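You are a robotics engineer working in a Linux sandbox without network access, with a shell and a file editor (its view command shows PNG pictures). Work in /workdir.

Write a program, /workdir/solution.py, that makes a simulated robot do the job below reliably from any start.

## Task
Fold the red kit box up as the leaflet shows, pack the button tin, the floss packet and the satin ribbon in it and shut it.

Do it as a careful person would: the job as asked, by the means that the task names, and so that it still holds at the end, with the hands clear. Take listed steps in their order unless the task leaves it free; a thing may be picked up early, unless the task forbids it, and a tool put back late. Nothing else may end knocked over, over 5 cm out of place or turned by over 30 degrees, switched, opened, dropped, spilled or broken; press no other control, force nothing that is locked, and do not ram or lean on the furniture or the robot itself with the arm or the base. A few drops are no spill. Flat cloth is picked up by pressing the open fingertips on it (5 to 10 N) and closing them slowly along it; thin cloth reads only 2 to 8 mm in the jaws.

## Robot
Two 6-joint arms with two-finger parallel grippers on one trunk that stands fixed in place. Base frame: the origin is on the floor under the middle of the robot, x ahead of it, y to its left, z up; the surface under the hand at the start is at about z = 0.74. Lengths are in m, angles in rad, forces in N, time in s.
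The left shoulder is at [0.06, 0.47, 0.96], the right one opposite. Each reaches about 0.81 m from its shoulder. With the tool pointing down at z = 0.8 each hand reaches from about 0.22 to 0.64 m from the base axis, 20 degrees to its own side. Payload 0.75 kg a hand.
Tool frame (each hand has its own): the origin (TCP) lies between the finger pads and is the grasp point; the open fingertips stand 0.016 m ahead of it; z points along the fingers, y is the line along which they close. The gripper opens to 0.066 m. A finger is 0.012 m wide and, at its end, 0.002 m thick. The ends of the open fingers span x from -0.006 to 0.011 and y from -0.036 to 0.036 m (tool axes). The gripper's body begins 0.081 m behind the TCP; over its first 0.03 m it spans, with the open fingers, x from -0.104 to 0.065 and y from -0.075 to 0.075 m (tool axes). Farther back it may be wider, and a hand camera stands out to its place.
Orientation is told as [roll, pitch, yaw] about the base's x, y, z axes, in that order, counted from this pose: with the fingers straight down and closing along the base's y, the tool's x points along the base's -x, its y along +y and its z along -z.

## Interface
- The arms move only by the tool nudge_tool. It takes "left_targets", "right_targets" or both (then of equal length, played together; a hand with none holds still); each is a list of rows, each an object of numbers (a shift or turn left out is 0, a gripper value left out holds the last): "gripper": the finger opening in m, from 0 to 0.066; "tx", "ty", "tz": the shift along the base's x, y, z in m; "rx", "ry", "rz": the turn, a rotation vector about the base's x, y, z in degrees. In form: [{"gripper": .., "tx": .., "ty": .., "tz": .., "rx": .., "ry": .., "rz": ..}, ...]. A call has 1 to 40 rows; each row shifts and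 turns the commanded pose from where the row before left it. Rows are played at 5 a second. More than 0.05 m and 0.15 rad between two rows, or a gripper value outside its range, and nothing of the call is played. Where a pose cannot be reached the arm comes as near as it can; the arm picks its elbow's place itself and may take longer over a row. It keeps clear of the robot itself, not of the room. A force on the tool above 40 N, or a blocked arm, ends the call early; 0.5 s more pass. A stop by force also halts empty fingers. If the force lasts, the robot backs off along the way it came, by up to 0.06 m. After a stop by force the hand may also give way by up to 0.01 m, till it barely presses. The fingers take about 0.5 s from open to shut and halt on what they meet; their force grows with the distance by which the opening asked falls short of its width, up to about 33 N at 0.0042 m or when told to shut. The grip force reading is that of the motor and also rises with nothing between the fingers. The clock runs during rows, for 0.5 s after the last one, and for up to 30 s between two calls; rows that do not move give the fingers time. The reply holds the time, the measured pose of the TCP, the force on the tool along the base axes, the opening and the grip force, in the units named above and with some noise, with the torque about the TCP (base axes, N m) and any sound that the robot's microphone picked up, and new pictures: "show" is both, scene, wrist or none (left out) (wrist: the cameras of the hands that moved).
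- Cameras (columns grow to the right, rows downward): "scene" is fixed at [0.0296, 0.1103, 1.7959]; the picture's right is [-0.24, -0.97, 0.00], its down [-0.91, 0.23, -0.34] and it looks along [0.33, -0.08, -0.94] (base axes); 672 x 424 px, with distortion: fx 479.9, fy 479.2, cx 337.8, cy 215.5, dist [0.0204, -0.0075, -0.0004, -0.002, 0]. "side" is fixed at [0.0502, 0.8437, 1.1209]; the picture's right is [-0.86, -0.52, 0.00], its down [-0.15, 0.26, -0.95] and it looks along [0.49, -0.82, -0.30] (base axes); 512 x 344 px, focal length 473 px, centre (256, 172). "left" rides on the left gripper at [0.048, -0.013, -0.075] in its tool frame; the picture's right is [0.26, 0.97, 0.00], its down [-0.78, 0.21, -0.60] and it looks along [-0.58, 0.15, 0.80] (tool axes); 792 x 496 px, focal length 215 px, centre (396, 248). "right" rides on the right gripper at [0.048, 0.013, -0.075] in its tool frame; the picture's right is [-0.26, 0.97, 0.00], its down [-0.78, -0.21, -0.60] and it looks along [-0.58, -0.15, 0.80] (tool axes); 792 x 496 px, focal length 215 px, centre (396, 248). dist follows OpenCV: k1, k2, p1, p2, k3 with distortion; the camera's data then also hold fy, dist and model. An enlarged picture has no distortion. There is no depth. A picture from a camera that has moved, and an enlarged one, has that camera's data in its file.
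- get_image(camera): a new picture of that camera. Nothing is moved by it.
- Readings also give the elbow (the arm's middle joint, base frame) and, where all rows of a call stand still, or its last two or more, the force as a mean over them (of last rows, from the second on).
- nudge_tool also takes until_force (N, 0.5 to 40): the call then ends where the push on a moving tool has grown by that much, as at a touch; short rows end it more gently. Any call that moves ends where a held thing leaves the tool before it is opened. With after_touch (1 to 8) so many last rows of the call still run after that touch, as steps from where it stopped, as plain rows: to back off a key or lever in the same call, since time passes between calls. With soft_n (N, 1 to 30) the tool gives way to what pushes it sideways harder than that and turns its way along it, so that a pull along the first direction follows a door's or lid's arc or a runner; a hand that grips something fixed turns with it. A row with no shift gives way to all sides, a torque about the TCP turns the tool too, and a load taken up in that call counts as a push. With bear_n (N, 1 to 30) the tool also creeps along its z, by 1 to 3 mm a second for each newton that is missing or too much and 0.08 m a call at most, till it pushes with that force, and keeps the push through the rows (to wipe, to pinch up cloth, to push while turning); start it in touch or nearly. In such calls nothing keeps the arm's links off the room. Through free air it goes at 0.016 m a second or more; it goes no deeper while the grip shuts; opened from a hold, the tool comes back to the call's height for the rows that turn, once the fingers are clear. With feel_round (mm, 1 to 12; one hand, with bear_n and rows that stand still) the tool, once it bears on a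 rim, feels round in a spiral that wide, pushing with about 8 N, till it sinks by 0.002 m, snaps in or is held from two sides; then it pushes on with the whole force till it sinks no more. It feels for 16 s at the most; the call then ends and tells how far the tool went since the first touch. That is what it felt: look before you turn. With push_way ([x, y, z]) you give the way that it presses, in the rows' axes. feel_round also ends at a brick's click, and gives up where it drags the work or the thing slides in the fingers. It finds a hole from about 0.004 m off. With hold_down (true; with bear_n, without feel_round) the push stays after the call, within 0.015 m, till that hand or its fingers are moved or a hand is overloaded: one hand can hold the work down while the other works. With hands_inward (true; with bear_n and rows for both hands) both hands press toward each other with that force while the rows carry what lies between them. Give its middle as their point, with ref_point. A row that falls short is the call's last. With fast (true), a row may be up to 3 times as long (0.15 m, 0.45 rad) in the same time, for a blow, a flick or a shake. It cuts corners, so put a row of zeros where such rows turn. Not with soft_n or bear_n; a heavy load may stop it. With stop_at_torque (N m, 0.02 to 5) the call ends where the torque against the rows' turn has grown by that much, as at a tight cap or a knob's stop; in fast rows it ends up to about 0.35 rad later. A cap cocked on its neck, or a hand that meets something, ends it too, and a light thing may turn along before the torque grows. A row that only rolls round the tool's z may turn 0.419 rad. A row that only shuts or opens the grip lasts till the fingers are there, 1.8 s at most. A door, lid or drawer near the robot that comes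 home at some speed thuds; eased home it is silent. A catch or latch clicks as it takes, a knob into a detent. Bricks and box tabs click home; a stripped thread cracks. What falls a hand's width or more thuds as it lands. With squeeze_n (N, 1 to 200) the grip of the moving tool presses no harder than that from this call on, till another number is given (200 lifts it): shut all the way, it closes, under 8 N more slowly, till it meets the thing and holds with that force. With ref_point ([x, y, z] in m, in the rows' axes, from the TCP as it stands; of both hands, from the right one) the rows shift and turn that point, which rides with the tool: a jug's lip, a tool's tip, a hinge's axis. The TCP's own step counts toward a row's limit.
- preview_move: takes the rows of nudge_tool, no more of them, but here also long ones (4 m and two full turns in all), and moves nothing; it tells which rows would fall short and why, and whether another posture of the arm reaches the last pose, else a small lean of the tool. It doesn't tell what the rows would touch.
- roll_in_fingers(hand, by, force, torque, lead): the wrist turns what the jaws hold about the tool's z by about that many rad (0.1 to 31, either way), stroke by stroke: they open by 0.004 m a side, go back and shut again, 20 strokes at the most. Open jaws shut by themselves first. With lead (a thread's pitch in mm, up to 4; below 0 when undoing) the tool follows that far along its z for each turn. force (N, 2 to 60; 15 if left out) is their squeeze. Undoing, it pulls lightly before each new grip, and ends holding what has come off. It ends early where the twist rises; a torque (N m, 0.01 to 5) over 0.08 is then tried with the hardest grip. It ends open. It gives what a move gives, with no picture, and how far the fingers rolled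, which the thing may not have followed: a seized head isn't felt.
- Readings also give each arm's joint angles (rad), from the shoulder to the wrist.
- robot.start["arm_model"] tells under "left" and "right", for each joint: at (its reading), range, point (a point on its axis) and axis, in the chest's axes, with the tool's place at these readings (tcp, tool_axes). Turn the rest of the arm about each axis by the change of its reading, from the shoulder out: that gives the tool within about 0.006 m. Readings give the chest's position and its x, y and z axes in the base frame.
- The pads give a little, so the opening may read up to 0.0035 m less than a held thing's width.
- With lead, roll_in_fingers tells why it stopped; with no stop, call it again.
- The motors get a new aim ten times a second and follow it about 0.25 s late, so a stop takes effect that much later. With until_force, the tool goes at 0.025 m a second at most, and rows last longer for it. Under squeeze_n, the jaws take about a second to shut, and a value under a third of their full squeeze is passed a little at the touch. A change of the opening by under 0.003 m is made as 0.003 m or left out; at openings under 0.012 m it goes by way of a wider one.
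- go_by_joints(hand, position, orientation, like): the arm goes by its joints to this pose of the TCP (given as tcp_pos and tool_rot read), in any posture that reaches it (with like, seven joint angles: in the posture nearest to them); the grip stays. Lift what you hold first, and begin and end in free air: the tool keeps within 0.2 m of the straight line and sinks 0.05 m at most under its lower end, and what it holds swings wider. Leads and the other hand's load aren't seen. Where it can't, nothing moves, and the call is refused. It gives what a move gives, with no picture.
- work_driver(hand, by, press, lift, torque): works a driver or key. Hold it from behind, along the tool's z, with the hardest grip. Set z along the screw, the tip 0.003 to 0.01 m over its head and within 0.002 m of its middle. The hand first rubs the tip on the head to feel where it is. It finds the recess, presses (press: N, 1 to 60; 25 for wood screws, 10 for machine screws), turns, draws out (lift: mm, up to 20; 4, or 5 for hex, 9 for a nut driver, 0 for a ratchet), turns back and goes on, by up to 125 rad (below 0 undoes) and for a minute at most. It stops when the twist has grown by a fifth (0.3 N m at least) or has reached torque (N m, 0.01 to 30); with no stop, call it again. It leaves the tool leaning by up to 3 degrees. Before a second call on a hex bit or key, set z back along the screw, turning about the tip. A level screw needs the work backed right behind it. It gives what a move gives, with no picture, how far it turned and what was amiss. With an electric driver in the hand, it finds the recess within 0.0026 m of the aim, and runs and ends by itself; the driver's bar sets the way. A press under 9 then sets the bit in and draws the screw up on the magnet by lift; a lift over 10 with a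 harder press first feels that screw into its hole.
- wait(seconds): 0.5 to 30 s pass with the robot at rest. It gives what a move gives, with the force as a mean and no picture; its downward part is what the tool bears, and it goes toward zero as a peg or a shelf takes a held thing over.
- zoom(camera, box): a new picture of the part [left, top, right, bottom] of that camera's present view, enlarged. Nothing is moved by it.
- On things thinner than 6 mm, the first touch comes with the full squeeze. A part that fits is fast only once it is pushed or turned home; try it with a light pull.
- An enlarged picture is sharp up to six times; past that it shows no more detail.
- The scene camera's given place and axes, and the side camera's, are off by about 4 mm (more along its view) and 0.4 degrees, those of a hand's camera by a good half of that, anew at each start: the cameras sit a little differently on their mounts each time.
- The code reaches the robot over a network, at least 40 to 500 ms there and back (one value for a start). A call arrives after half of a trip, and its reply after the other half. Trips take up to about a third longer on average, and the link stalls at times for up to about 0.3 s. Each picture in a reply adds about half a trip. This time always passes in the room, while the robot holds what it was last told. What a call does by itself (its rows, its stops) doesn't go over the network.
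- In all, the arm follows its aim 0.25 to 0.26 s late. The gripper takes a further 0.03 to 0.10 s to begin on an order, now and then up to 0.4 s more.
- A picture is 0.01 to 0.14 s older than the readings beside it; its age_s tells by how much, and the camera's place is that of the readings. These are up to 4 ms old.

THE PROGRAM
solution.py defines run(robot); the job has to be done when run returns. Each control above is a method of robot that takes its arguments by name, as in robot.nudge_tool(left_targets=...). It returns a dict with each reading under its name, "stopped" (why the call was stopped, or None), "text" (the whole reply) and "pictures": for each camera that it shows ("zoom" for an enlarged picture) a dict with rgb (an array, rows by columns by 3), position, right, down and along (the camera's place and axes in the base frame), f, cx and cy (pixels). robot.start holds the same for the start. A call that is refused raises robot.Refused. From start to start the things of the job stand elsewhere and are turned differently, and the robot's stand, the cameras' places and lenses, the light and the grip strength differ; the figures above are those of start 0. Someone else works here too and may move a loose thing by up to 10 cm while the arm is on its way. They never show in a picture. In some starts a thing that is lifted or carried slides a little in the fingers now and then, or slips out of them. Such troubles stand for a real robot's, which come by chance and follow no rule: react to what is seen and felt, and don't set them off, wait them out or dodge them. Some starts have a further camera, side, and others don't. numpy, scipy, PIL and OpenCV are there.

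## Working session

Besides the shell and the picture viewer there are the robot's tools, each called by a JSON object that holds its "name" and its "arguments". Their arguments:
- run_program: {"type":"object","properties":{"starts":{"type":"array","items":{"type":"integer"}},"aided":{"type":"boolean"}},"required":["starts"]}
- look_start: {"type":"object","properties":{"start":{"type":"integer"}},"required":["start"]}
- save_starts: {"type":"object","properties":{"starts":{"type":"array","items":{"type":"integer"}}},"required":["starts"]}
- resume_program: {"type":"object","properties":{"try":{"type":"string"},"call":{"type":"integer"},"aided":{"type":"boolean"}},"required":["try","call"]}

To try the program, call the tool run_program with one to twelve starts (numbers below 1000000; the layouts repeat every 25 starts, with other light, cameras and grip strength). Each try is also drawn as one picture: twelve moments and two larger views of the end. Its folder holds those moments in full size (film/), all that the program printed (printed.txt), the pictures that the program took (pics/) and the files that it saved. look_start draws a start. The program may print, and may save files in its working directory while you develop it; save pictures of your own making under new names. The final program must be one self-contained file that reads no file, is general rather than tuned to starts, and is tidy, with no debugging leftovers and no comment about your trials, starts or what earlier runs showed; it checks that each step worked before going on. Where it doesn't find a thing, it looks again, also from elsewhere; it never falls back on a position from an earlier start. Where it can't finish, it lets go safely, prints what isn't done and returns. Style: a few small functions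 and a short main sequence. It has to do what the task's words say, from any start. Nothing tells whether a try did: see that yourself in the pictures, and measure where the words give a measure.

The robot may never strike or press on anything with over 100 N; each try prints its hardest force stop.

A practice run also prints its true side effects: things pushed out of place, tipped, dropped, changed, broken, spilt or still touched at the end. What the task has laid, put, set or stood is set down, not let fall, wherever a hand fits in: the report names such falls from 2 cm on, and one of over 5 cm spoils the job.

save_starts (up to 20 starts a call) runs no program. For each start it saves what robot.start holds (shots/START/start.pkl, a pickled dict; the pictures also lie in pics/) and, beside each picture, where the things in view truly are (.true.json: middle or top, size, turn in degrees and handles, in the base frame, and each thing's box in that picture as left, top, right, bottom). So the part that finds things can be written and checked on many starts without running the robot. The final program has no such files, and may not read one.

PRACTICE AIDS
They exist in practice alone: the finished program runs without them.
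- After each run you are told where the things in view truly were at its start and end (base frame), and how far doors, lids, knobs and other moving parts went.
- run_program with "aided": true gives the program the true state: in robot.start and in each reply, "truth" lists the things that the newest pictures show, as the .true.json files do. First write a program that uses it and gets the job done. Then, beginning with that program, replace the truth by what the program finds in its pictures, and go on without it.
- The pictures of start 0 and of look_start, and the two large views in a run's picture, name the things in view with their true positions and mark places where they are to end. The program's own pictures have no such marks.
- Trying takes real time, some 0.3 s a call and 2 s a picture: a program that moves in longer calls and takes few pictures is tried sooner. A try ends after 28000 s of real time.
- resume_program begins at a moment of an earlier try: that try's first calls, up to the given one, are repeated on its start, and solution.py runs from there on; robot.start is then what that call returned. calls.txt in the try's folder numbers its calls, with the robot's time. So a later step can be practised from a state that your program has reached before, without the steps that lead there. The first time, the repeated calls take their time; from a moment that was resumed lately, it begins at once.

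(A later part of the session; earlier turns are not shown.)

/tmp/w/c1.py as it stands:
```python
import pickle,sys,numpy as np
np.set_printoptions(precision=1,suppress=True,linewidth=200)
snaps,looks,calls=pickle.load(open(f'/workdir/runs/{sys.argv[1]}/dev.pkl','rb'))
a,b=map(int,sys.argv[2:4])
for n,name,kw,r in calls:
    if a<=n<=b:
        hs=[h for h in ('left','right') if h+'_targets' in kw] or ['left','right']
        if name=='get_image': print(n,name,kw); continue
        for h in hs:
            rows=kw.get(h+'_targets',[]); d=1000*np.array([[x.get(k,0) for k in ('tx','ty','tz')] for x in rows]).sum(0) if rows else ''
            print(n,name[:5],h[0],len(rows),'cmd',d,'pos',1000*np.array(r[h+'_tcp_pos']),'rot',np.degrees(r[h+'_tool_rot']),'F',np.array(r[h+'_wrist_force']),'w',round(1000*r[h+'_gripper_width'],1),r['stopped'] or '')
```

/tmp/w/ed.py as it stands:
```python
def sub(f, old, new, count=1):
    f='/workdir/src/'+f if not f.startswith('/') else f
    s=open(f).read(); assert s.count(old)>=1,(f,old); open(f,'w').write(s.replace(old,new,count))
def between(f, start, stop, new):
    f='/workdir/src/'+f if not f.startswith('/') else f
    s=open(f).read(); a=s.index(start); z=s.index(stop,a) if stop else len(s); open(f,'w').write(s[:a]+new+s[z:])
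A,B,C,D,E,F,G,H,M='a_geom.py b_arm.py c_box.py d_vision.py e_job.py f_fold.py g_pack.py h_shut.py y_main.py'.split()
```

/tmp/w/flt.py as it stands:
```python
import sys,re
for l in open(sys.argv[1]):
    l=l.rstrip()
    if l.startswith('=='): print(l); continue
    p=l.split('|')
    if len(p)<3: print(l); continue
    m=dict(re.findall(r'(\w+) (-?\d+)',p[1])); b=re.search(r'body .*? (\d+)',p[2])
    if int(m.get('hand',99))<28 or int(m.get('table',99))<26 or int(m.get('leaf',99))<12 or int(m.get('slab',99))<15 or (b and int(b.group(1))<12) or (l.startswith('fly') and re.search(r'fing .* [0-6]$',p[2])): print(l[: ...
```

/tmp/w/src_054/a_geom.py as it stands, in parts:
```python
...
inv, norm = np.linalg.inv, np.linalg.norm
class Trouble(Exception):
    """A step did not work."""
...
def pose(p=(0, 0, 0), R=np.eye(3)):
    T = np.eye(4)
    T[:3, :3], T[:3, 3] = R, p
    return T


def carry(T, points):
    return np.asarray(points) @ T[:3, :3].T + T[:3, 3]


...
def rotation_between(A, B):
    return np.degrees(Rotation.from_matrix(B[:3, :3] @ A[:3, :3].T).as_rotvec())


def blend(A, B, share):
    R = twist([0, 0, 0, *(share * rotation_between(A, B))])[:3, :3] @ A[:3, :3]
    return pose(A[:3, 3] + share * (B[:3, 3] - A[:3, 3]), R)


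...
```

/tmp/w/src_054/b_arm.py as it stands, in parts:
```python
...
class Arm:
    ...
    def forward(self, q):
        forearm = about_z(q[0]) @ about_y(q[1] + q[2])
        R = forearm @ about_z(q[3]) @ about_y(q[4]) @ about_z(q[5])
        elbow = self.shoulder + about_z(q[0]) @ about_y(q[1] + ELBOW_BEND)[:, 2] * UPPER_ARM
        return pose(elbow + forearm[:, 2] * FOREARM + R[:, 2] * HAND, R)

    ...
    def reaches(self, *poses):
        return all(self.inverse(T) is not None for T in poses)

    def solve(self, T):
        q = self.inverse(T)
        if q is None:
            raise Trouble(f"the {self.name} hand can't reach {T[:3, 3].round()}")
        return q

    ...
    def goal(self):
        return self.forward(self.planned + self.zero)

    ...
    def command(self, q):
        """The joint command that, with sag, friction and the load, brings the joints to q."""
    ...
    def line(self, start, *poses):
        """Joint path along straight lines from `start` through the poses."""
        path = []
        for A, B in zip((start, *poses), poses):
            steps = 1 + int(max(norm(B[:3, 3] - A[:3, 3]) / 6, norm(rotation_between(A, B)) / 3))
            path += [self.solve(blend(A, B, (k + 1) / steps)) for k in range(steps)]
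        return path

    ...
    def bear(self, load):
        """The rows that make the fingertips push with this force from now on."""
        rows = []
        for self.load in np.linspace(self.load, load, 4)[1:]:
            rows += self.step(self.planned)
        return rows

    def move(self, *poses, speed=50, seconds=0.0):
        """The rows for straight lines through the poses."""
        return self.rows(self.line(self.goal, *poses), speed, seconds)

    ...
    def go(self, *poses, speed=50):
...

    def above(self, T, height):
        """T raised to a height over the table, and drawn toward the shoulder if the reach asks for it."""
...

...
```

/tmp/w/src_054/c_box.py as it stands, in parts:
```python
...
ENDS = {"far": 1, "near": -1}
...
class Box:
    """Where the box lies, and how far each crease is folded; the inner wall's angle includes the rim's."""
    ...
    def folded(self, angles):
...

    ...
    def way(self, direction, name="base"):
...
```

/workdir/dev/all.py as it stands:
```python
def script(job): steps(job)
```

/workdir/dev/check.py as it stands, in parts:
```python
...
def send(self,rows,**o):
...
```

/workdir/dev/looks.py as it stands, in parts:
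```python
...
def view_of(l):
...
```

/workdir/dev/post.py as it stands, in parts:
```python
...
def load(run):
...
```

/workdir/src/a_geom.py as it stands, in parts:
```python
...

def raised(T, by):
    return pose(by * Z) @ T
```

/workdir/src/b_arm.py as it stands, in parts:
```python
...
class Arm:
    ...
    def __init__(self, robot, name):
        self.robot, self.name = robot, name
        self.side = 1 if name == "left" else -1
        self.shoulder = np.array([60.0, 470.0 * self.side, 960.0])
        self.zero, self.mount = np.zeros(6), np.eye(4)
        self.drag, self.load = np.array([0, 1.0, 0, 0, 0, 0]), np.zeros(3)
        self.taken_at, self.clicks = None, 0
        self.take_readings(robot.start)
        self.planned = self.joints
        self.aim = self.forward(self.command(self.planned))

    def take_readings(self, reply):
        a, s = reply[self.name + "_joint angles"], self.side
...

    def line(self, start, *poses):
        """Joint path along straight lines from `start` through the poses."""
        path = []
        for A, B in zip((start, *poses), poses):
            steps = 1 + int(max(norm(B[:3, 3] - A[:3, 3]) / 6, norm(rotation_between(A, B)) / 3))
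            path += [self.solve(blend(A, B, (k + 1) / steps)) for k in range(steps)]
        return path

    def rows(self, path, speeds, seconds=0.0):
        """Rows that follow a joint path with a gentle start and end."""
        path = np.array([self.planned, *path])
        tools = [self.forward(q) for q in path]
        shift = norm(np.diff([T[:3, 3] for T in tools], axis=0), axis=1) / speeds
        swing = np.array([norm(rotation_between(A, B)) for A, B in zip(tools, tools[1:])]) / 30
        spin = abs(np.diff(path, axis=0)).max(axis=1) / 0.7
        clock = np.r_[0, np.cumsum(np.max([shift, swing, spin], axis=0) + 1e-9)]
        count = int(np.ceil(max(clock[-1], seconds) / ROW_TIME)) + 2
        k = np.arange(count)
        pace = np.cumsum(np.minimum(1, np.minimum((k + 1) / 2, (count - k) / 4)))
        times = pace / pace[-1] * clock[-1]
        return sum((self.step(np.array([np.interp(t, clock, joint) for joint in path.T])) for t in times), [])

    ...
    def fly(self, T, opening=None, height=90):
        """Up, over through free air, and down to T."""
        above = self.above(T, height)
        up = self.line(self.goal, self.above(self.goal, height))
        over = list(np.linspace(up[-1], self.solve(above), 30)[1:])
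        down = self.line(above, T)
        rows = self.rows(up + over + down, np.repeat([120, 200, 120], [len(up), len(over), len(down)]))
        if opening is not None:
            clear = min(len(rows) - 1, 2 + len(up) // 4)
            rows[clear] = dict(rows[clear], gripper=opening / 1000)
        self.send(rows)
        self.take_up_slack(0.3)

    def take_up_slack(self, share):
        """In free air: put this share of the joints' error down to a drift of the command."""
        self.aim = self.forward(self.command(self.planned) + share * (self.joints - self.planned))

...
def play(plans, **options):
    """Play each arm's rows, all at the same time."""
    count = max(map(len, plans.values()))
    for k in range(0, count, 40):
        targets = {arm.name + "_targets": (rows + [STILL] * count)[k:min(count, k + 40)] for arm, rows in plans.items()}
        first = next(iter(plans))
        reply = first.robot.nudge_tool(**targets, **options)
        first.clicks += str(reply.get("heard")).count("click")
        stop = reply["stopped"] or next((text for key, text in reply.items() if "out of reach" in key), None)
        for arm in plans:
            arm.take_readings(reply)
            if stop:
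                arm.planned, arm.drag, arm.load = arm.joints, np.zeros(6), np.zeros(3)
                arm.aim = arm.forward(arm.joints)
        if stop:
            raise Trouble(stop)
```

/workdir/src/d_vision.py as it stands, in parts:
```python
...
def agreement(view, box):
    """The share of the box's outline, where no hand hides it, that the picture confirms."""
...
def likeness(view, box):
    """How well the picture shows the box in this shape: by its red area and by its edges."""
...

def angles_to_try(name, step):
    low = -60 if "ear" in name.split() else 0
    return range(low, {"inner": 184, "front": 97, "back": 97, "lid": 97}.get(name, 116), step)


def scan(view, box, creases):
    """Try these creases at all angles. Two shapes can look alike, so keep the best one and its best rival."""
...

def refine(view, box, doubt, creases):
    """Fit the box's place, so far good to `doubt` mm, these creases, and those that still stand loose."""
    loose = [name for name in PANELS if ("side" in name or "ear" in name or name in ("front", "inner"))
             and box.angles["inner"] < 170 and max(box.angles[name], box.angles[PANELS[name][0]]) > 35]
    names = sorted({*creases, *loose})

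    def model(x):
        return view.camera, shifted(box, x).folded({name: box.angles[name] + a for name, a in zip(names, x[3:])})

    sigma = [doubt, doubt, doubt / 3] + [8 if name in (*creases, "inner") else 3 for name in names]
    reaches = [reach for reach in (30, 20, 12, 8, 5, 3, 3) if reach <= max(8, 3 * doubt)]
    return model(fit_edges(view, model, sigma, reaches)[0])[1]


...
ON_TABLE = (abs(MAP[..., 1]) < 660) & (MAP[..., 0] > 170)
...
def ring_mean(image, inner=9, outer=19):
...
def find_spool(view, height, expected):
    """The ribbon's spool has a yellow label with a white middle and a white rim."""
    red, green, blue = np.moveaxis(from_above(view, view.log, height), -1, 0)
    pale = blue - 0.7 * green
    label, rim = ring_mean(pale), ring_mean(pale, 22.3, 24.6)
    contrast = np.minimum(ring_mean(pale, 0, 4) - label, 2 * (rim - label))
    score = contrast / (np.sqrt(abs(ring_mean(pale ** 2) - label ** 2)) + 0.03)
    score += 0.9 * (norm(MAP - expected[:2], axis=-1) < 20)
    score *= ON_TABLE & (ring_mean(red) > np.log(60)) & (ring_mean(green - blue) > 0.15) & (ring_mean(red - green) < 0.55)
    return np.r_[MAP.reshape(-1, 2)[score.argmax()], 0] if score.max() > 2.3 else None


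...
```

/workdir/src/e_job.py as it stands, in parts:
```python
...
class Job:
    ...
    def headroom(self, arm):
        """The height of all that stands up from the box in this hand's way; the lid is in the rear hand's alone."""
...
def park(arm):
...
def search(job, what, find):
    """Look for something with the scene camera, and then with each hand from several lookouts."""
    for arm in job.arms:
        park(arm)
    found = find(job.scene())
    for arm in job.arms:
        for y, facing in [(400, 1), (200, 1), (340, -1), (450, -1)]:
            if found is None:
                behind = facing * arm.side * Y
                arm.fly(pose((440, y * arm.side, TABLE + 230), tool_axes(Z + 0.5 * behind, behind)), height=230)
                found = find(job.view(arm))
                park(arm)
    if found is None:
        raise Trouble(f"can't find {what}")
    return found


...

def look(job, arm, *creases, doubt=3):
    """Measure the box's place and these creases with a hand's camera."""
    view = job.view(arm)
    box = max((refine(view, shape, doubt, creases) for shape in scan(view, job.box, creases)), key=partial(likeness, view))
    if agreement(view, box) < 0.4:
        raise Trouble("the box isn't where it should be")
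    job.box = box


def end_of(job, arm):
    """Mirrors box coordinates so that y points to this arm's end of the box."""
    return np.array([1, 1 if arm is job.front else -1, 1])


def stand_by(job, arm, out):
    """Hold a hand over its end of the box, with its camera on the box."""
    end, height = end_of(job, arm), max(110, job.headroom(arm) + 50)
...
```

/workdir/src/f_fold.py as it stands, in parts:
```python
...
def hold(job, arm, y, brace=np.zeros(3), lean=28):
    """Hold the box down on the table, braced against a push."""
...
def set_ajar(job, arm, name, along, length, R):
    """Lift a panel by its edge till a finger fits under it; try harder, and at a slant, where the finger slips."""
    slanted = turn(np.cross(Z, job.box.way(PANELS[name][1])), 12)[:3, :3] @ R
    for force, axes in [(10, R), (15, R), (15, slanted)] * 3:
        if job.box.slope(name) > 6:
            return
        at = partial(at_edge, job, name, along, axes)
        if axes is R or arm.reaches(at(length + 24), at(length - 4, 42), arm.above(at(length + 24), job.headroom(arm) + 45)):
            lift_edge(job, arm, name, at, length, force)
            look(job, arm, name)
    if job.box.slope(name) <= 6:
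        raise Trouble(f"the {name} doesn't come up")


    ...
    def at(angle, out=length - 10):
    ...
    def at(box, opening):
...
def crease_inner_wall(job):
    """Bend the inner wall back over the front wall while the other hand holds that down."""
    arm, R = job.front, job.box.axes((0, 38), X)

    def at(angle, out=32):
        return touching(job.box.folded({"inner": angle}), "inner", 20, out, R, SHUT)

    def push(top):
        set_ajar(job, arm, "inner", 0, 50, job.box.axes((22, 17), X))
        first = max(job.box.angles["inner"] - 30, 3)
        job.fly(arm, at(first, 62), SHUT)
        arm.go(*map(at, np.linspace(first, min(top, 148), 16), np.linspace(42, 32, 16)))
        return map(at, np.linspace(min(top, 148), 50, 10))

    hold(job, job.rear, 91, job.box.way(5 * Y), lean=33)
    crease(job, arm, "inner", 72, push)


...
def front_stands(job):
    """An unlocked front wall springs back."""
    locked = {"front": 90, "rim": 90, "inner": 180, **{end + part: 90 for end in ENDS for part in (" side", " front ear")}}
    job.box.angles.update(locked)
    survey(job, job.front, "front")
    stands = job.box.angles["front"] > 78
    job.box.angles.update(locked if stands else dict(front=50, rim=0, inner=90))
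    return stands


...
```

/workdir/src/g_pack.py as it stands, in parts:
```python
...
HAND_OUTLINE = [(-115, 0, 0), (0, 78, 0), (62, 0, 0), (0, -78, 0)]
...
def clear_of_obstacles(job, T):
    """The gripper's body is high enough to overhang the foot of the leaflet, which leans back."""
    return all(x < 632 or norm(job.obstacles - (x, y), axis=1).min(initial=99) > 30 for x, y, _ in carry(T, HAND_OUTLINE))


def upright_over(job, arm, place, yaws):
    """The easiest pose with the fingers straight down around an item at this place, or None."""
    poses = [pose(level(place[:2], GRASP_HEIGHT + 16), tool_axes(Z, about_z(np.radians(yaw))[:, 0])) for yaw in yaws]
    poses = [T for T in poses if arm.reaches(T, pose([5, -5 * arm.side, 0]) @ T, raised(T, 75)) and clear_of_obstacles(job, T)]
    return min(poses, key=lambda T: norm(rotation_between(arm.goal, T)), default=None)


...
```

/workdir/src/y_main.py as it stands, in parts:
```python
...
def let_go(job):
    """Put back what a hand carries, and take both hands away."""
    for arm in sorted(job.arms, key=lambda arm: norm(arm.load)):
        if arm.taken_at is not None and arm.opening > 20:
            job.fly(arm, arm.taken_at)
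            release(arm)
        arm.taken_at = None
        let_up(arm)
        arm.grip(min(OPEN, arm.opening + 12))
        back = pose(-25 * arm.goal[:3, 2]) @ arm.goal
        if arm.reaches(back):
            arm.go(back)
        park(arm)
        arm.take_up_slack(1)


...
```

```bash
cd /workdir; python3 /tmp/w/c1.py 057_start53 1 4 | cut -c1-200; python3 - <<'EOF'
import pickle,glob,numpy as np
snaps,looks,calls=pickle.load(open('/workdir/runs/057_start53/dev.pkl','rb'))
r=calls[0][3]; print(r['left_joint angles'],r['right_joint angles'])
Q=[]
for f in glob.glob('/workdir/shots/*/start.pkl'):
    s=pickle.load(open(f,'rb')); Q.append(list(s['left_joint angles'])+list(s['right_joint angles']))
    m=s['arm_model']
print(len(Q)); np.set_printoptions(precision=2,suppress=True,linewidth=200)
for d in sorted(glob.glob('/workdir/runs/05[567]*/dev.pkl')):
    r=pickle.load(open(d,'rb'))[2][0][3]; print(d[14:26],np.array(r['right_joint angles']),np.array(r['right_tcp_pos']))
print(np.min(Q,0),np.max(Q,0),sep='\n'); print([j['range'] for j in m['right']['joints']] if 'joints' in m['right'] else m['right'])
EOF
```

```text
1 nudge l 8 cmd [-152.2  165.7    3.6] pos [268.9 469.3 984.9] rot [ -0.4 -12.6   0.3] F [ 3.7 -1.8  2.4] w 65.9 
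2 nudge l 2 cmd [0. 0. 0.] pos [268.4 469.4 984.6] rot [ -0.4 -12.7   0.3] F [ 4.1 -1.3  3.5] w 65.9 
3 nudge l 5 cmd [-3.   0.2 27.8] pos [ 263.7  469.9 1007.5] rot [ -0.3 -12.    0.2] F [ 0.1 -1.4 -4.3] w 65.9 
4 nudge l 3 cmd [  3.8   0.  -33.9] pos [268.9 470.5 980.7] rot [ -0.3 -11.7   0.2] F [-0.1  0.5  3. ] w 65.9 
[-0.003, -0.632, 0.0, 2.395, 0.007, 1.159, 0.0] [1.124, 0.838, 0.0, 0.272, 0.002, 2.065, 1.114]
32
055_start10/ [1.05 0.26 0.   1.21 0.   1.7  1.05] [ 0.27 -0.1   1.07]
055_start11/ [1.17 0.89 0.   0.56 0.   1.72 1.16] [0.28 0.05 0.94]
055_start2/d [0.98 0.63 0.   0.8  0.   1.73 0.97] [ 0.35 -0.04  1.01]
055_start28/ [1.11 0.57 0.   0.92 0.   1.68 1.1 ] [ 0.29 -0.02  1.01]
055_start4/d [1.1  0.52 0.   0.98 0.   1.67 1.09] [ 0.29 -0.03  1.01]
055_start7/d [0.94 0.45 0.   1.16 0.   1.55 0.93] [ 0.34 -0.08  0.99]
055_start8/d [1.14 0.75 0.   0.82 0.   1.6  1.13] [0.28 0.02 0.94]
055_start9/d [0.92 0.34 0.   1.37 0.   1.45 0.91] [ 0.33 -0.11  0.98]
056_start25/ [1.07 0.34 0.   1.21 0.   1.61 1.06] [ 0.28 -0.07  1.03]
056_start26/ [1.07 0.4  0.   1.06 0.   1.7  1.07] [ 0.28 -0.06  1.05]
056_start27/ [1.07 0.39 0.   0.99 0.   1.78 1.06] [ 0.28 -0.07  1.07]
056_start29/ [1.1  0.62 0.   0.67 0.   1.88 1.1 ] [ 0.29 -0.02  1.06]
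056_start30/ [1.13 0.7  0.   0.9  0.   1.57 1.12] [0.29 0.01 0.94]
056_start31/ [0.92 0.35 0.   1.18 0.   1.64 0.91] [ 0.34 -0.11  1.03]
056_start32/ [1.08 0.47 0.   0.86 0.   1.83 1.07] [ 0.28 -0.05  1.07]
056_start33/ [1.13 0.66 0.   0.98 0.   1.53 1.11] [0.29 0.01 0.94]
056_start34/ [1.07 0.39 0.   1.13 0.   1.64 1.07] [ 0.28 -0.06  1.03]
056_start7/d [0.94 0.45 0.   1.16 0.   1.55 0.93] [ 0.34 -0.08  0.99]
057_start27/ [1.07 0.39 0.   0.99 0.   1.78 1.06] [ 0.28 -0.07  1.07]
057_start29/ [1.1  0.62 0.   0.67 0.   1.88 1.1 ] [ 0.29 -0.02  1.06]
057_start31/ [0.92 0.35 0.   1.18 0.   1.64 0.91] [ 0.34 -0.11  1.03]
057_start33/ [1.13 0.66 0.   0.98 0.   1.53 1.11] [0.29 0.01 0.94]
057_start35/ [0.94 0.44 0.   1.23 0.   1.49 0.93] [ 0.34 -0.09  0.98]
057_start36/ [1.15 0.79 0.   0.75 0.   1.63 1.14] [0.28 0.03 0.94]
057_start50/ [0.92 0.33 0.   1.19 0.   1.65 0.91] [ 0.33 -0.12  1.04]
057_start53/ [1.12 0.84 0.   0.27 0.   2.06 1.11] [0.29 0.   1.05]
057_start57/ [1.07 0.38 0.   1.04 0.   1.74 1.06] [ 0.28 -0.07  1.06]
057_start59/ [0.92 0.33 0.   1.35 0.   1.48 0.91] [ 0.33 -0.11  0.99]
[-0.84 -0.17  0.    1.4  -0.    1.27 -0.84 -0.32  0.08  0.    0.22 -0.    1.25 -0.32]
[0.88 0.33 0.   2.03 0.   1.65 0.87 1.17 0.89 0.   1.83 0.   2.09 1.16]
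{'at': [1.07373, 0.39165, 0.0, 1.13324, 0.00157, 1.64131, 1.06692], 'range': [[-3.05433, 3.05433], [-1.81514, 1.22173], [0.0, 0.0], [0.03491, 3.10669], [-3.05433, 3.05433], [-1.8326, 2.19911], [-3.05433, 3.05433]], 'point': [[0.06, -0.47, -0.0481], [0.06, -0.47, 0.0], [0.06, -0.47, 0.0], [0.1409, -0.321, 0.2546], [0.2361, -0.1453, 0.2637], [0.2838, -0.0575, 0.2683], [0.2824, -0.0597, 0.1636]], 'axis': [[0.0, 0.0, 1.0], [-0.879, 0.4769, 0.0], [0.0, 0.0, 0.0], [-0.879, 0.4769, 0.0], [0.4764, 0.8781, 0.0459], [-0.879, 0.4768, 0.0016], [-0.0132, -0.0209, -0.9997]], 'slides': [False, False, False, False, False, False, False], 'tcp': [0.2812, -0.0617, 0.0686], 'tool_axes': [[-0.9999, -0.0059, 0.0125], [-0.0062, 0.9998, -0.0208], [-0.0124, -0.0209, -0.9997]]}
```

```bash
cd /workdir; python3 /tmp/w/c1.py 057_start50 158 198 | cut -c1-170; python3 - <<'EOF'
import pickle,numpy as np
snaps,looks,calls=pickle.load(open('/workdir/runs/057_start50/dev.pkl','rb'))
for n,name,kw,r in calls:
    if 160<=n<=174 and 'right_wrist_force' in r: print(n,r['right_wrist_force'],r['right_tcp_pos'])
EOF
```

```text
158 get_image {'camera': 'left'}
159 get_image {'camera': 'scene'}
160 nudge r 7 cmd [23.   8.1 60.1] pos [395.8 -94.5 772.9] rot [  2.3  26.4 -86.3] F [ 4.9  5.3 -5.2] w 0.0 
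161 nudge r 11 cmd [ -3.1  -1.4 -15.6] pos [393.1 -98.4 766.7] rot [  1.9  26.2 -87. ] F [-5.1 -3.   3.6] w 0.0 
162 nudge r 7 cmd [-20.6  -5.3 -43.7] pos [395.4 -96.1 753.5] rot [  2.1  26.6 -86.7] F [-2.3 -5.8 25.6] w 0.0 
163 nudge l 14 cmd [  58.5 -160.8  -90. ] pos [468.6 -16.4 793. ] rot [-2.  21.4 86.9] F [-0.6  1.4  2.7] w 66.1 
164 nudge l 12 cmd [8.4 4.2 5.2] pos [471.2 -15.5 797.2] rot [-1.7 21.4 87.3] F [-10.7   9.8   1.5] w 66.1 
165 nudge l 15 cmd [-147.8    1.3   -8.5] pos [328.9 -11.7 796.5] rot [-1.5 21.3 87.5] F [-0.1  0.1  3.6] w 66.1 
166 nudge l 12 cmd [ 2.1 -2.2 11. ] pos [331.4 -10.7 790.2] rot [-1.3 20.9 87.6] F [ 6.2 -8.3 -4.6] w 66.1 
167 nudge l 26 cmd [ 80.4 136.1 -11.4] pos [410.1 118.  795.7] rot [-34.8  -1.9  -1. ] F [-2.   1.5  3.4] w 66.1 
168 nudge l 11 cmd [ -4.2 -76.6  25.8] pos [406.8  50.3 815.9] rot [-35.4  -2.1  -1.6] F [-6.8  6.7  2.6] w 66.1 
169 nudge l 7 cmd [50.  -0.2  2.2] pos [451.2  44.9 816.8] rot [-35.3  -1.9  -1.6] F [-7.5  7.4  1.1] w 66.1 
170 nudge l 31 cmd [ -7.5   1.7 -37.1] pos [449.6  49.3 786.6] rot [ 1.9 -1.2 -2.4] F [-9.9 11.2  5.3] w 13.6 
171 nudge l 5 cmd [-0.8 -8.  -8.7] pos [450.1  44.6 774.8] rot [ 3.  -0.8 -2.3] F [-11.   14.8   6.5] w 23.4 
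172 nudge l 17 cmd [0.8 8.1 0. ] pos [451.9  46.3 775.3] rot [ 3.  -0.9 -2.2] F [ 8.5 -9.   2.5] w 15.0 stopped in row 1 (right hand): the force on the tool passed its li
173 nudge l 2 cmd [0. 0. 0.] pos [451.7  46.2 776.9] rot [ 3.  -0.8 -2.1] F [-8.7  7.8  1.5] w 26.9 
174 nudge l 5 cmd [ 3.9 -9.  51.2] pos [455.1  42.9 808.8] rot [ 2.7 -1.3 -2.1] F [ 1.6 -1.4 -5.3] w 26.9 
175 nudge l 22 cmd [-180.5  431.9  162.2] pos [ 277.2  463.5 1000.3] rot [ -1.4 -15.2  -1.1] F [ 4.  -1.4  2.9] w 65.8 
176 nudge r 7 cmd [22.9  8.2 60. ] pos [413.6 -88.3 800.8] rot [  5.   28.9 -86.6] F [-1.  -0.3 -4.9] w 0.0 
177 nudge r 2 cmd [0. 0. 0.] pos [413.9 -88.7 801.3] rot [  5.2  28.7 -86.4] F [-0.2  0.5 -5.5] w 11.9 
178 nudge r 5 cmd [ -0.1 -12.7  21.8] pos [417.5 -97.  828.5] rot [  6.   29.4 -86.5] F [ 6.6  4.9 -4. ] w 11.9 
179 nudge r 26 cmd [-129.8 -372.4  174.8] pos [ 294.3 -467.7 1017.8] rot [ 0.8 -9.   3.1] F [5.1 2.  1.6] w 66.1 
180 nudge l 19 cmd [ 132.8 -326.4 -113.4] pos [407.3 143.3 880. ] rot [-8.1 29.4 84. ] F [-4.8  3.8  1.1] w 65.8 
181 get_image {'camera': 'left'}
182 get_image {'camera': 'scene'}
183 nudge r 23 cmd [ 105.9  379.1 -250.4] pos [395.7 -93.1 763.7] rot [  2.5  27.1 -86.2] F [-2.  -1.   3.5] w 0.0 
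184 nudge r 7 cmd [-20.3  -6.8 -43.1] pos [396.4 -92.  753.3] rot [  2.3  27.3 -86.1] F [ -5.6 -11.6  34.2] w 0.0 
185 nudge l 13 cmd [  62.8 -155.1  -88.3] pos [474.6 -14.5 793.3] rot [-1.7 22.  87.2] F [ 2.2 -1.7  3.4] w 65.8 
186 nudge l 12 cmd [7.6 4.1 4.8] pos [474.5 -10.4 793.3] rot [-1.3 21.7 87.4] F [-10.   10.2   2.5] w 65.8 
187 nudge l 13 cmd [-147.8    1.1   -8.5] pos [333.3  -9.3 791.3] rot [-1.2 22.  87.3] F [ 0.7 -1.   2.6] w 65.8 
188 nudge l 12 cmd [ 2.  -2.7 12.8] pos [335.7  -6.3 787.8] rot [-1.2 21.1 87.6] F [ 6.7 -8.2 -3.8] w 65.8 
189 nudge l 25 cmd [ 80.3 136.1 -11.4] pos [413.2 120.9 794.1] rot [-34.8  -1.9  -1.1] F [ 0.5 -1.4  2.5] w 65.8 
190 nudge l 11 cmd [ -3.9 -77.1  26.1] pos [410.5  52.8 813.4] rot [-35.1  -1.6  -1.4] F [-5.3  6.5  1. ] w 66.1 
191 nudge l 7 cmd [50.  -0.2  2.2] pos [455.8  47.9 814.6] rot [-34.9  -1.5  -1.3] F [-8.8  7.   3. ] w 66.1 
192 nudge l 27 cmd [ -7.4   1.7 -37.1] pos [456.9  55.6 784.7] rot [ 2.5 -0.7 -2.1] F [-10.9  14.6   8.5] w 12.6 
193 nudge l 5 cmd [-0.8 -8.  -8.7] pos [457.1  49.6 773.7] rot [ 3.1 -0.6 -2.2] F [-12.1  16.4   6.4] w 25.2 
194 nudge l 17 cmd [0.8 8.1 0. ] pos [460.6  58.7 773. ] rot [-1.1 -1.5 -1.8] F [-6.6 10.7  3.8] w 5.6 
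195 nudge r 7 cmd [23.1  8.3 60.4] pos [397.5 -90.3 769.8] rot [  2.4  27.1 -86.3] F [ 5.8  5.4 -5.1] w 0.0 
196 nudge r 6 cmd [  2.  -65.9  48.1] pos [ 400.  -152.8  820.9] rot [  2.6  27.  -86.4] F [ 6.8  4.6 -3.1] w 0.0 
197 nudge r 36 cmd [-65.5   1.9   8.8] pos [ 340.1 -154.7  841.9] rot [-27.4  -1.3  93.7] F [0.5 0.1 2.1] w 0.0 
198 nudge r 19 cmd [  4.6 220.4 -22.6] pos [344.1  64.6 813.8] rot [-28.2  -1.6  93.1] F [1.  0.6 2. ] w 0.0 
160 [4.9, 5.3, -5.2] [0.3958, -0.0945, 0.7729]
161 [-5.1, -3.0, 3.6] [0.3931, -0.0984, 0.7667]
162 [-2.3, -5.8, 25.6] [0.3954, -0.0961, 0.7535]
163 [-1.5, -5.0, 27.5] [0.3954, -0.0959, 0.7534]
164 [-2.2, -5.2, 26.0] [0.3954, -0.0957, 0.7535]
165 [-2.3, -5.2, 26.2] [0.3954, -0.0956, 0.7535]
166 [-3.6, -5.7, 25.9] [0.3954, -0.0957, 0.7534]
167 [-2.9, -6.0, 26.9] [0.3954, -0.0956, 0.7534]
168 [-2.8, -4.5, 25.8] [0.3953, -0.0955, 0.7534]
169 [-2.4, -3.6, 25.0] [0.3954, -0.0955, 0.7534]
170 [-2.7, -5.6, 26.7] [0.3954, -0.0954, 0.7533]
171 [-2.6, -5.7, 26.6] [0.3954, -0.0954, 0.7533]
172 [0.0, 0.1, 1.2] [0.3953, -0.0952, 0.7539]
173 [0.9, -0.7, 0.0] [0.3954, -0.0951, 0.7539]
174 [-0.1, -0.5, 0.6] [0.3957, -0.095, 0.7543]
```

```bash
cd /workdir; nproc; cat > /tmp/w/lk2.py <<'EOF'
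exec(open('/workdir/dev/looks.py').read())
part=int(sys.argv[1]); L=[l for l in load(*sys.argv[2:]) if len(l['creases'])==1][part::2]; E=[]
for l in L:
    if l['run']=='055_start7' and l['n']>140: continue
    if l['run']=='056_start33' and l['n']>110: continue
    v=view_of(l); c=l['creases'][0]; t=l['true'][1][c]
    R=[refine(v,s,l['doubt'],l['creases']) for s in scan(v,Box(*l['belief']),l['creases'])]; K=[likeness(v,b) for b in R]
    E.append(dict(run=l['run'],n=l['n'],c=c,true=t,belief=l['belief'][1][c],A=[b.angles[c] for b in R],K=K,G=[agreement(v,b) for b in R]))
pickle.dump(E,open(f'/tmp/w/lk2_{part}.pkl','wb'))
EOF
export OMP_NUM_THREADS=1; (python3 /tmp/w/lk2.py 0 056 057 > /tmp/w/lk2_0.log 2>&1 &); time python3 /tmp/w/lk2.py 1 056 057
```

```text
2
real	4m18.648s
user	4m12.394s
sys	0m0.702s
```

```bash
cd /workdir; sleep 15; cat /tmp/w/lk2_0.log; python3 - <<'EOF'
import pickle,numpy as np
E=pickle.load(open('/tmp/w/lk2_0.pkl','rb'))+pickle.load(open('/tmp/w/lk2_1.pkl','rb')); print(len(E))
rows=[]
for e in E:
    A,K=e['A'],e['K']
    if abs(A[0]-A[1])>8:
        g=int(abs(A[1]-e['true'])<abs(A[0]-e['true'])); rows.append((K[g]-K[1-g],e,g))
for m,e,g in sorted(rows,key=lambda r:r[0])[:40]: print(e['run'][4:],e['n'],e['c'],'true',round(e['true']),'belief',round(e['belief']),'good',round(e['A'][g]),'bad',round(e['A'][1-g]),'margin',round(m),np.round([e['G'][g],e['G'][1-g]],2))
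print('errors of the good one >5:',[(e['run'][4:],e['n'],e['c'],round(e['true']),round(min(e['A'],key=lambda a:abs(a-e['true'])))) for e in E if min(abs(a-e['true']) for a in e['A'])>5.5])
EOF
```

```text
810
start36 185 front true 17 belief 15 good 12 bad 25 margin -515 [0.33 0.89]
start33 76 near side true 0 belief 15 good 5 bad 24 margin -164 [0.26 0.39]
start27 267 inner true 31 belief 76 good 31 bad -19 margin -48 [0.98 0.95]
start27 228 inner true 30 belief -17 good 30 bad -18 margin -44 [0.98 0.96]
start27 325 inner true 32 belief 76 good 32 bad -19 margin -42 [0.98 0.95]
start27 195 inner true 29 belief 76 good 29 bad -16 margin -41 [0.99 0.95]
start27 308 inner true 31 belief 32 good 31 bad -20 margin -38 [0.97 0.94]
start27 370 inner true 33 belief 33 good 29 bad -16 margin -37 [0.98 0.96]
start27 184 inner true 29 belief 76 good 28 bad -14 margin -36 [0.99 0.95]
start27 206 inner true 30 belief 76 good 30 bad -17 margin -25 [0.99 0.93]
start27 256 inner true 30 belief 76 good 30 bad -18 margin -25 [0.98 0.95]
start27 239 inner true 30 belief 76 good 29 bad -15 margin -24 [0.99 0.95]
start27 173 inner true 29 belief 76 good 28 bad -14 margin -23 [0.98 0.95]
start27 162 inner true 28 belief 76 good 27 bad -13 margin -22 [0.98 0.96]
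start31 229 front true 90 belief 90 good 84 bad 95 margin -10 [0.94 0.97]
start36 174 inner true 75 belief 76 good 79 bad 160 margin -6 [0.71 0.85]
start29 202 inner true 0 belief 0 good 2 bad 11 margin 1 [0.99 0.98]
start30 176 inner true 75 belief 76 good 79 bad 159 margin 4 [0.71 0.9 ]
start57 120 inner true 0 belief 0 good 1 bad 9 margin 6 [0.98 0.99]
start26 158 inner true 0 belief 0 good 1 bad 15 margin 8 [1. 1.]
start59 128 inner true 0 belief 0 good 1 bad 13 margin 9 [0.99 0.99]
start27 339 near wing true 3 belief 15 good 3 bad 12 margin 11 [0.98 0.99]
start7 136 inner true 0 belief 0 good 1 bad 11 margin 13 [0.94 0.94]
start33 339 near wing true 0 belief 15 good 1 bad 12 margin 13 [0.81 0.75]
start31 268 near back ear true 99 belief 92 good 100 bad 49 margin 24 [0.96 0.95]
start57 106 near front ear true 74 belief 74 good 73 bad -59 margin 28 [0.99 0.89]
start33 344 near wing true 0 belief 15 good 1 bad 12 margin 28 [0.82 0.76]
start31 240 near back ear true 99 belief 92 good 99 bad 49 margin 28 [0.97 0.96]
start32 218 near back ear true 98 belief 92 good 100 bad 45 margin 29 [0.98 0.93]
start33 295 near back ear true 98 belief 92 good 98 bad 49 margin 34 [0.99 0.99]
start50 244 near back ear true 97 belief 92 good 98 bad 49 margin 34 [0.97 0.96]
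start25 96 near front ear true 74 belief 74 good 75 bad 87 margin 34 [0.97 0.97]
start26 383 flap true 64 belief 62 good 64 bad 96 margin 34 [0.98 0.82]
start57 207 far back ear true 99 belief 92 good 100 bad 81 margin 35 [0.88 0.88]
start27 76 far side true 0 belief 0 good -1 bad 62 margin 35 [0.99 0.98]
start7 228 far back ear true 99 belief 92 good 100 bad 48 margin 35 [0.81 0.81]
start34 225 near back ear true 98 belief 92 good 99 bad 48 margin 36 [0.99 0.98]
start26 306 near back ear true 99 belief 92 good 101 bad 74 margin 36 [0.99 0.99]
start29 314 near back ear true 99 belief 92 good 100 bad 48 margin 37 [0.95 0.96]
start25 233 near back ear true 98 belief 92 good 99 bad 50 margin 37 [0.98 0.98]
errors of the good one >5: [('start31', 165, 'front', 0, 6), ('start29', 175, 'front', 0, 7), ('start25', 116, 'inner', 0, 6), ('start29', 239, 'front', 0, 6)]
```

```bash
cd /workdir; python3 - <<'EOF'
exec(open('/tmp/w/ed.py').read())
between(D,"def angles_to_try","def refine",'''def crease_range(name):
    low = -60 if "ear" in name.split() else 0
    return low, {"inner": 184, "front": 97, "back": 97, "lid": 97}.get(name, 116)


def scan(view, box, creases):
    """Try these creases at all angles. Two shapes can look alike, so keep the best one and its best rival."""
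    trials = product(*(range(*crease_range(name), 4 * len(creases)) for name in creases))
    ranked = sorted(trials, key=lambda angles: -likeness(view, box.folded(dict(zip(creases, angles)))))
    rivals = [angles for angles in ranked if norm(np.subtract(angles, ranked[0])) > 14]
    return [box.folded(dict(zip(creases, angles))) for angles in ranked[:1] + rivals[:1]]


''')
between(E,"def look(","def end_of",'''def look(job, arm, *creases, doubt=3):
    """Measure the box's place and these creases with a hand's camera."""
    view = job.view(arm)

    def merit(box):
        possible = all(box.angles[name] > crease_range(name)[0] - 6 for name in creases)
        surprise = sum(abs(box.angles[name] - job.box.angles[name]) for name in creases)
        return likeness(view, box) - 0.3 * surprise + 200 * possible

    box = max((refine(view, shape, doubt, creases) for shape in scan(view, job.box, creases)), key=merit)
    if agreement(view, box) < 0.4:
        raise Trouble("the box isn't where it should be")
    job.box = box


''')
sub(F,"hold(job, job.rear, 91, job.box.way(5 * Y), lean=33)","hold(job, job.rear, 95, job.box.way(5 * Y), lean=33)")
between(B,"    def line(self","    def rows(",'''    def line(self, start, *poses):
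        """Joint path along straight lines from `start` through the poses."""
        return [self.solve(T) for A, B in zip((start, *poses), poses) for T in way_between(A, B)]

''')
sub(B,"        up = self.line(self.goal, self.above(self.goal, height))\n","        rise = way_between(self.goal, self.above(self.goal, height))\n        up = [self.planned, *map(self.solve, filter(self.reaches, rise))]\n")
sub(A,"def raised(",'''def way_between(A, B):
    steps = 1 + int(max(norm(B[:3, 3] - A[:3, 3]) / 6, norm(rotation_between(A, B)) / 3))
    return [blend(A, B, (k + 1) / steps) for k in range(steps)]


def raised(''')
sub(B,"        self.aim = self.forward(self.command(self.planned))\n","        self.aim = self.forward(self.command(self.planned))\n        self.sent = self.planned, self.aim, self.drag, self.load\n")
sub(B,"                arm.aim = arm.forward(arm.joints)\n        if stop:\n            raise Trouble(stop)","""                arm.aim = arm.forward(arm.joints)
            arm.sent = arm.planned, arm.aim, arm.drag, arm.load
        if stop:
            raise Trouble(stop)""")
sub(B,"    def take_up_slack(",'''    def forget_unsent(self):
        """Go back to the last command that the robot got, after a move couldn't be planned to its end."""
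        self.planned, self.aim, self.drag, self.load = self.sent

    def take_up_slack(''')
sub(M,'''    for arm in sorted(job.arms, key=lambda arm: norm(arm.load)):
''','''    for arm in job.arms:
        arm.forget_unsent()
    for arm in sorted(job.arms, key=lambda arm: norm(arm.load)):
''')
EOF
sed -n '/^def let_up/,/^def search/p' src/e_job.py
```

```text
def let_up(arm):
    if arm.load.any():
        arm.send(arm.bear(0 * Z) + arm.move(raised(arm.goal, 20)))


def park(arm):
    let_up(arm)
    arm.fly(pose((270, 470 * arm.side, TABLE + 240), tool_axes(Z - 0.2 * X, X)), OPEN, height=220)


def search(job, what, find):
```

```bash
cd /workdir; python3 - <<'EOF'
exec(open('/tmp/w/ed.py').read())
sub(B,"        rise = way_between(self.goal, self.above(self.goal, height))\n        up = [self.planned, *map(self.solve, filter(self.reaches, rise))]\n","        up = self.toward(self.above(self.goal, height))\n")
sub(B,"    def rows(",'''    def toward(self, T):
        """Joint path along as much of the straight line to T as is in reach."""
        return [self.planned, *map(self.solve, filter(self.reaches, way_between(self.goal, T)))]

    def rows(''')
sub(E,"arm.send(arm.bear(0 * Z) + arm.move(raised(arm.goal, 20)))","arm.send(arm.bear(0 * Z) + arm.rows(arm.toward(raised(arm.goal, 20)), 50))")
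sub(M,'''        back = pose(-25 * arm.goal[:3, 2]) @ arm.goal
        if arm.reaches(back):
            arm.go(back)
''','''        arm.send(arm.rows(arm.toward(arm.goal @ pose(-25 * Z)), 50))
''')
EOF
cat > /tmp/w/s9.py <<'EOF'
for q in ([1.124,0.838,0.272,0,2.065,1.114],[1.17,0.89,0.1,0,2.19,1.16]):
    a=job.arms[1]; a.planned=a.joints=np.array(q); a.aim=a.forward(a.command(a.planned)); print(a.goal[:3,3]); park(a); print(a.goal[:3,3])
let_go(job)
EOF
python3 dev/check.py 1 /tmp/w/s9.py;  python3 dev/check.py -1 /tmp/w/s5.py 0 0 > /tmp/w/o.txt; python3 /tmp/w/flt.py /tmp/w/o.txt | grep -A4 "inner wall\|clock"; grep FAIL /tmp/w/o.txt
```

```text
[ 286.91    3.61 1049.6 ]
fly<park                               L n18 q2<0.84 q4 0.0 q5 1.16..2.06 q6 1.1 |  |
[ 270. -470.  980.]
[ 260.54    3.28 1066.95]
fly<park                               L n19 q2<0.89 q4 0.0 q5 1.16..2.19 q6 1.2 |  |
[ 270. -470.  980.]
let_go                                 F n 5 q2<0.33 q4 0.0 q5 1.41..1.49 q6 0.4 |  |
fly<park<let_go                        F n10 q2<0.32 q4 0.0 q5 1.16..1.49 q6 0.4 |  |
let_go                                 L n 5 q2<0.36 q4 0.0 q5 1.62..1.71 q6 0.9 |  |
fly<park<let_go                        L n13 q2<0.36 q4 0.0 q5 1.16..1.71 q6 0.9 |  |
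clock 22
== crease the inner wall
lift_edge<set_ajar<push<crease         F n18 |  table 51 hand 25  | 
lift_edge<set_ajar<push<crease         F n19 |  table 52 hand 25  | 
go<push<crease<crease_inner_wall       F n13 |  table 27 hand 23  |  fing inner 1
go<crease<crease_inner_wall            F n 8 |  table 48 hand 23  |  fing inner 16
--
clock 1177
```

```bash
cd /workdir; cat src/[a-y]_*.py > /tmp/w/final.py; awk 'length>120{print FILENAME": "FNR": "length}' src/*.py; python3 -m pyflakes /tmp/w/final.py 2>&1 | head; python3 - <<'EOF'
import ast,re
s=open('/tmp/w/final.py').read(); t=ast.parse(s)
names=[n.name for n in ast.walk(t) if isinstance(n,(ast.FunctionDef,ast.ClassDef))]+[x.id for n in t.body if isinstance(n,ast.Assign) for tg in n.targets for x in ast.walk(tg) if isinstance(x,ast.Name)]
print([n for n in names if len(re.findall(r'\b'+n+r'\b',s))<2])
print(sorted([(n.end_lineno-n.lineno+1,n.name) for n in ast.walk(t) if isinstance(n,ast.FunctionDef)])[-10:])
EOF
```

```text
src/d_vision.py: 314: 122
src/f_fold.py: 82: 125
src/f_fold.py: 271: 123
src/g_pack.py: 47: 122
src/g_pack.py: 53: 127
python3.13: No module named pyflakes
[]
[(17, 'play'), (17, 'pull_in'), (17, 'visible_edges'), (18, 'fold_front_ear'), (19, 'bring_lid_over'), (20, 'adjust'), (23, 'box_panels'), (23, 'fit_edges'), (24, 'lift_lid'), (25, 'slide')]
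```

```bash
cd /workdir; python3 - <<'EOF'
exec(open('/tmp/w/ed.py').read())
sub(D,"    score *= ON_TABLE & (ring_mean(red) > np.log(60)) & (ring_mean(green - blue) > 0.15) & (ring_mean(red - green) < 0.55)\n",
"    yellow = (ring_mean(red) > np.log(60)) & (ring_mean(green - blue) > 0.15) & (ring_mean(red - green) < 0.55)\n    score *= ON_TABLE & yellow\n")
sub(F,"        if axes is R or arm.reaches(at(length + 24), at(length - 4, 42), arm.above(at(length + 24), job.headroom(arm) + 45)):\n",
"        outside = at(length + 24)\n        if axes is R or arm.reaches(outside, at(length - 4, 42), arm.above(outside, job.headroom(arm) + 45)):\n")
sub(F,'''    locked = {"front": 90, "rim": 90, "inner": 180, **{end + part: 90 for end in ENDS for part in (" side", " front ear")}}
''','''    locked = {end + part: 90 for end in ENDS for part in (" side", " front ear")}
    locked.update(front=90, rim=90, inner=180)
''')
sub(G,"    return all(x < 632 or norm(job.obstacles - (x, y), axis=1).min(initial=99) > 30 for x, y, _ in carry(T, HAND_OUTLINE))\n",
"    corners = carry(T, HAND_OUTLINE)[:, :2]\n    return all(xy[0] < 632 or norm(job.obstacles - xy, axis=1).min(initial=99) > 30 for xy in corners)\n")
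sub(G,"    poses = [T for T in poses if arm.reaches(T, pose([5, -5 * arm.side, 0]) @ T, raised(T, 75)) and clear_of_obstacles(job, T)]\n",
"    farther = pose([5, -5 * arm.side, 0])\n    poses = [T for T in poses if arm.reaches(T, farther @ T, raised(T, 75)) and clear_of_obstacles(job, T)]\n")
EOF
awk 'length>120{print FILENAME": "FNR": "length}' src/*.py; python3 dev/check.py 1 /tmp/w/s5.py 0 0 > /tmp/w/o.txt; tail -1 /tmp/w/o.txt; grep FAIL /tmp/w/o.txt; python3 dev/mk.py dev/all.py; cp -r src /tmp/w/src_058
```

```text
clock 1151
```

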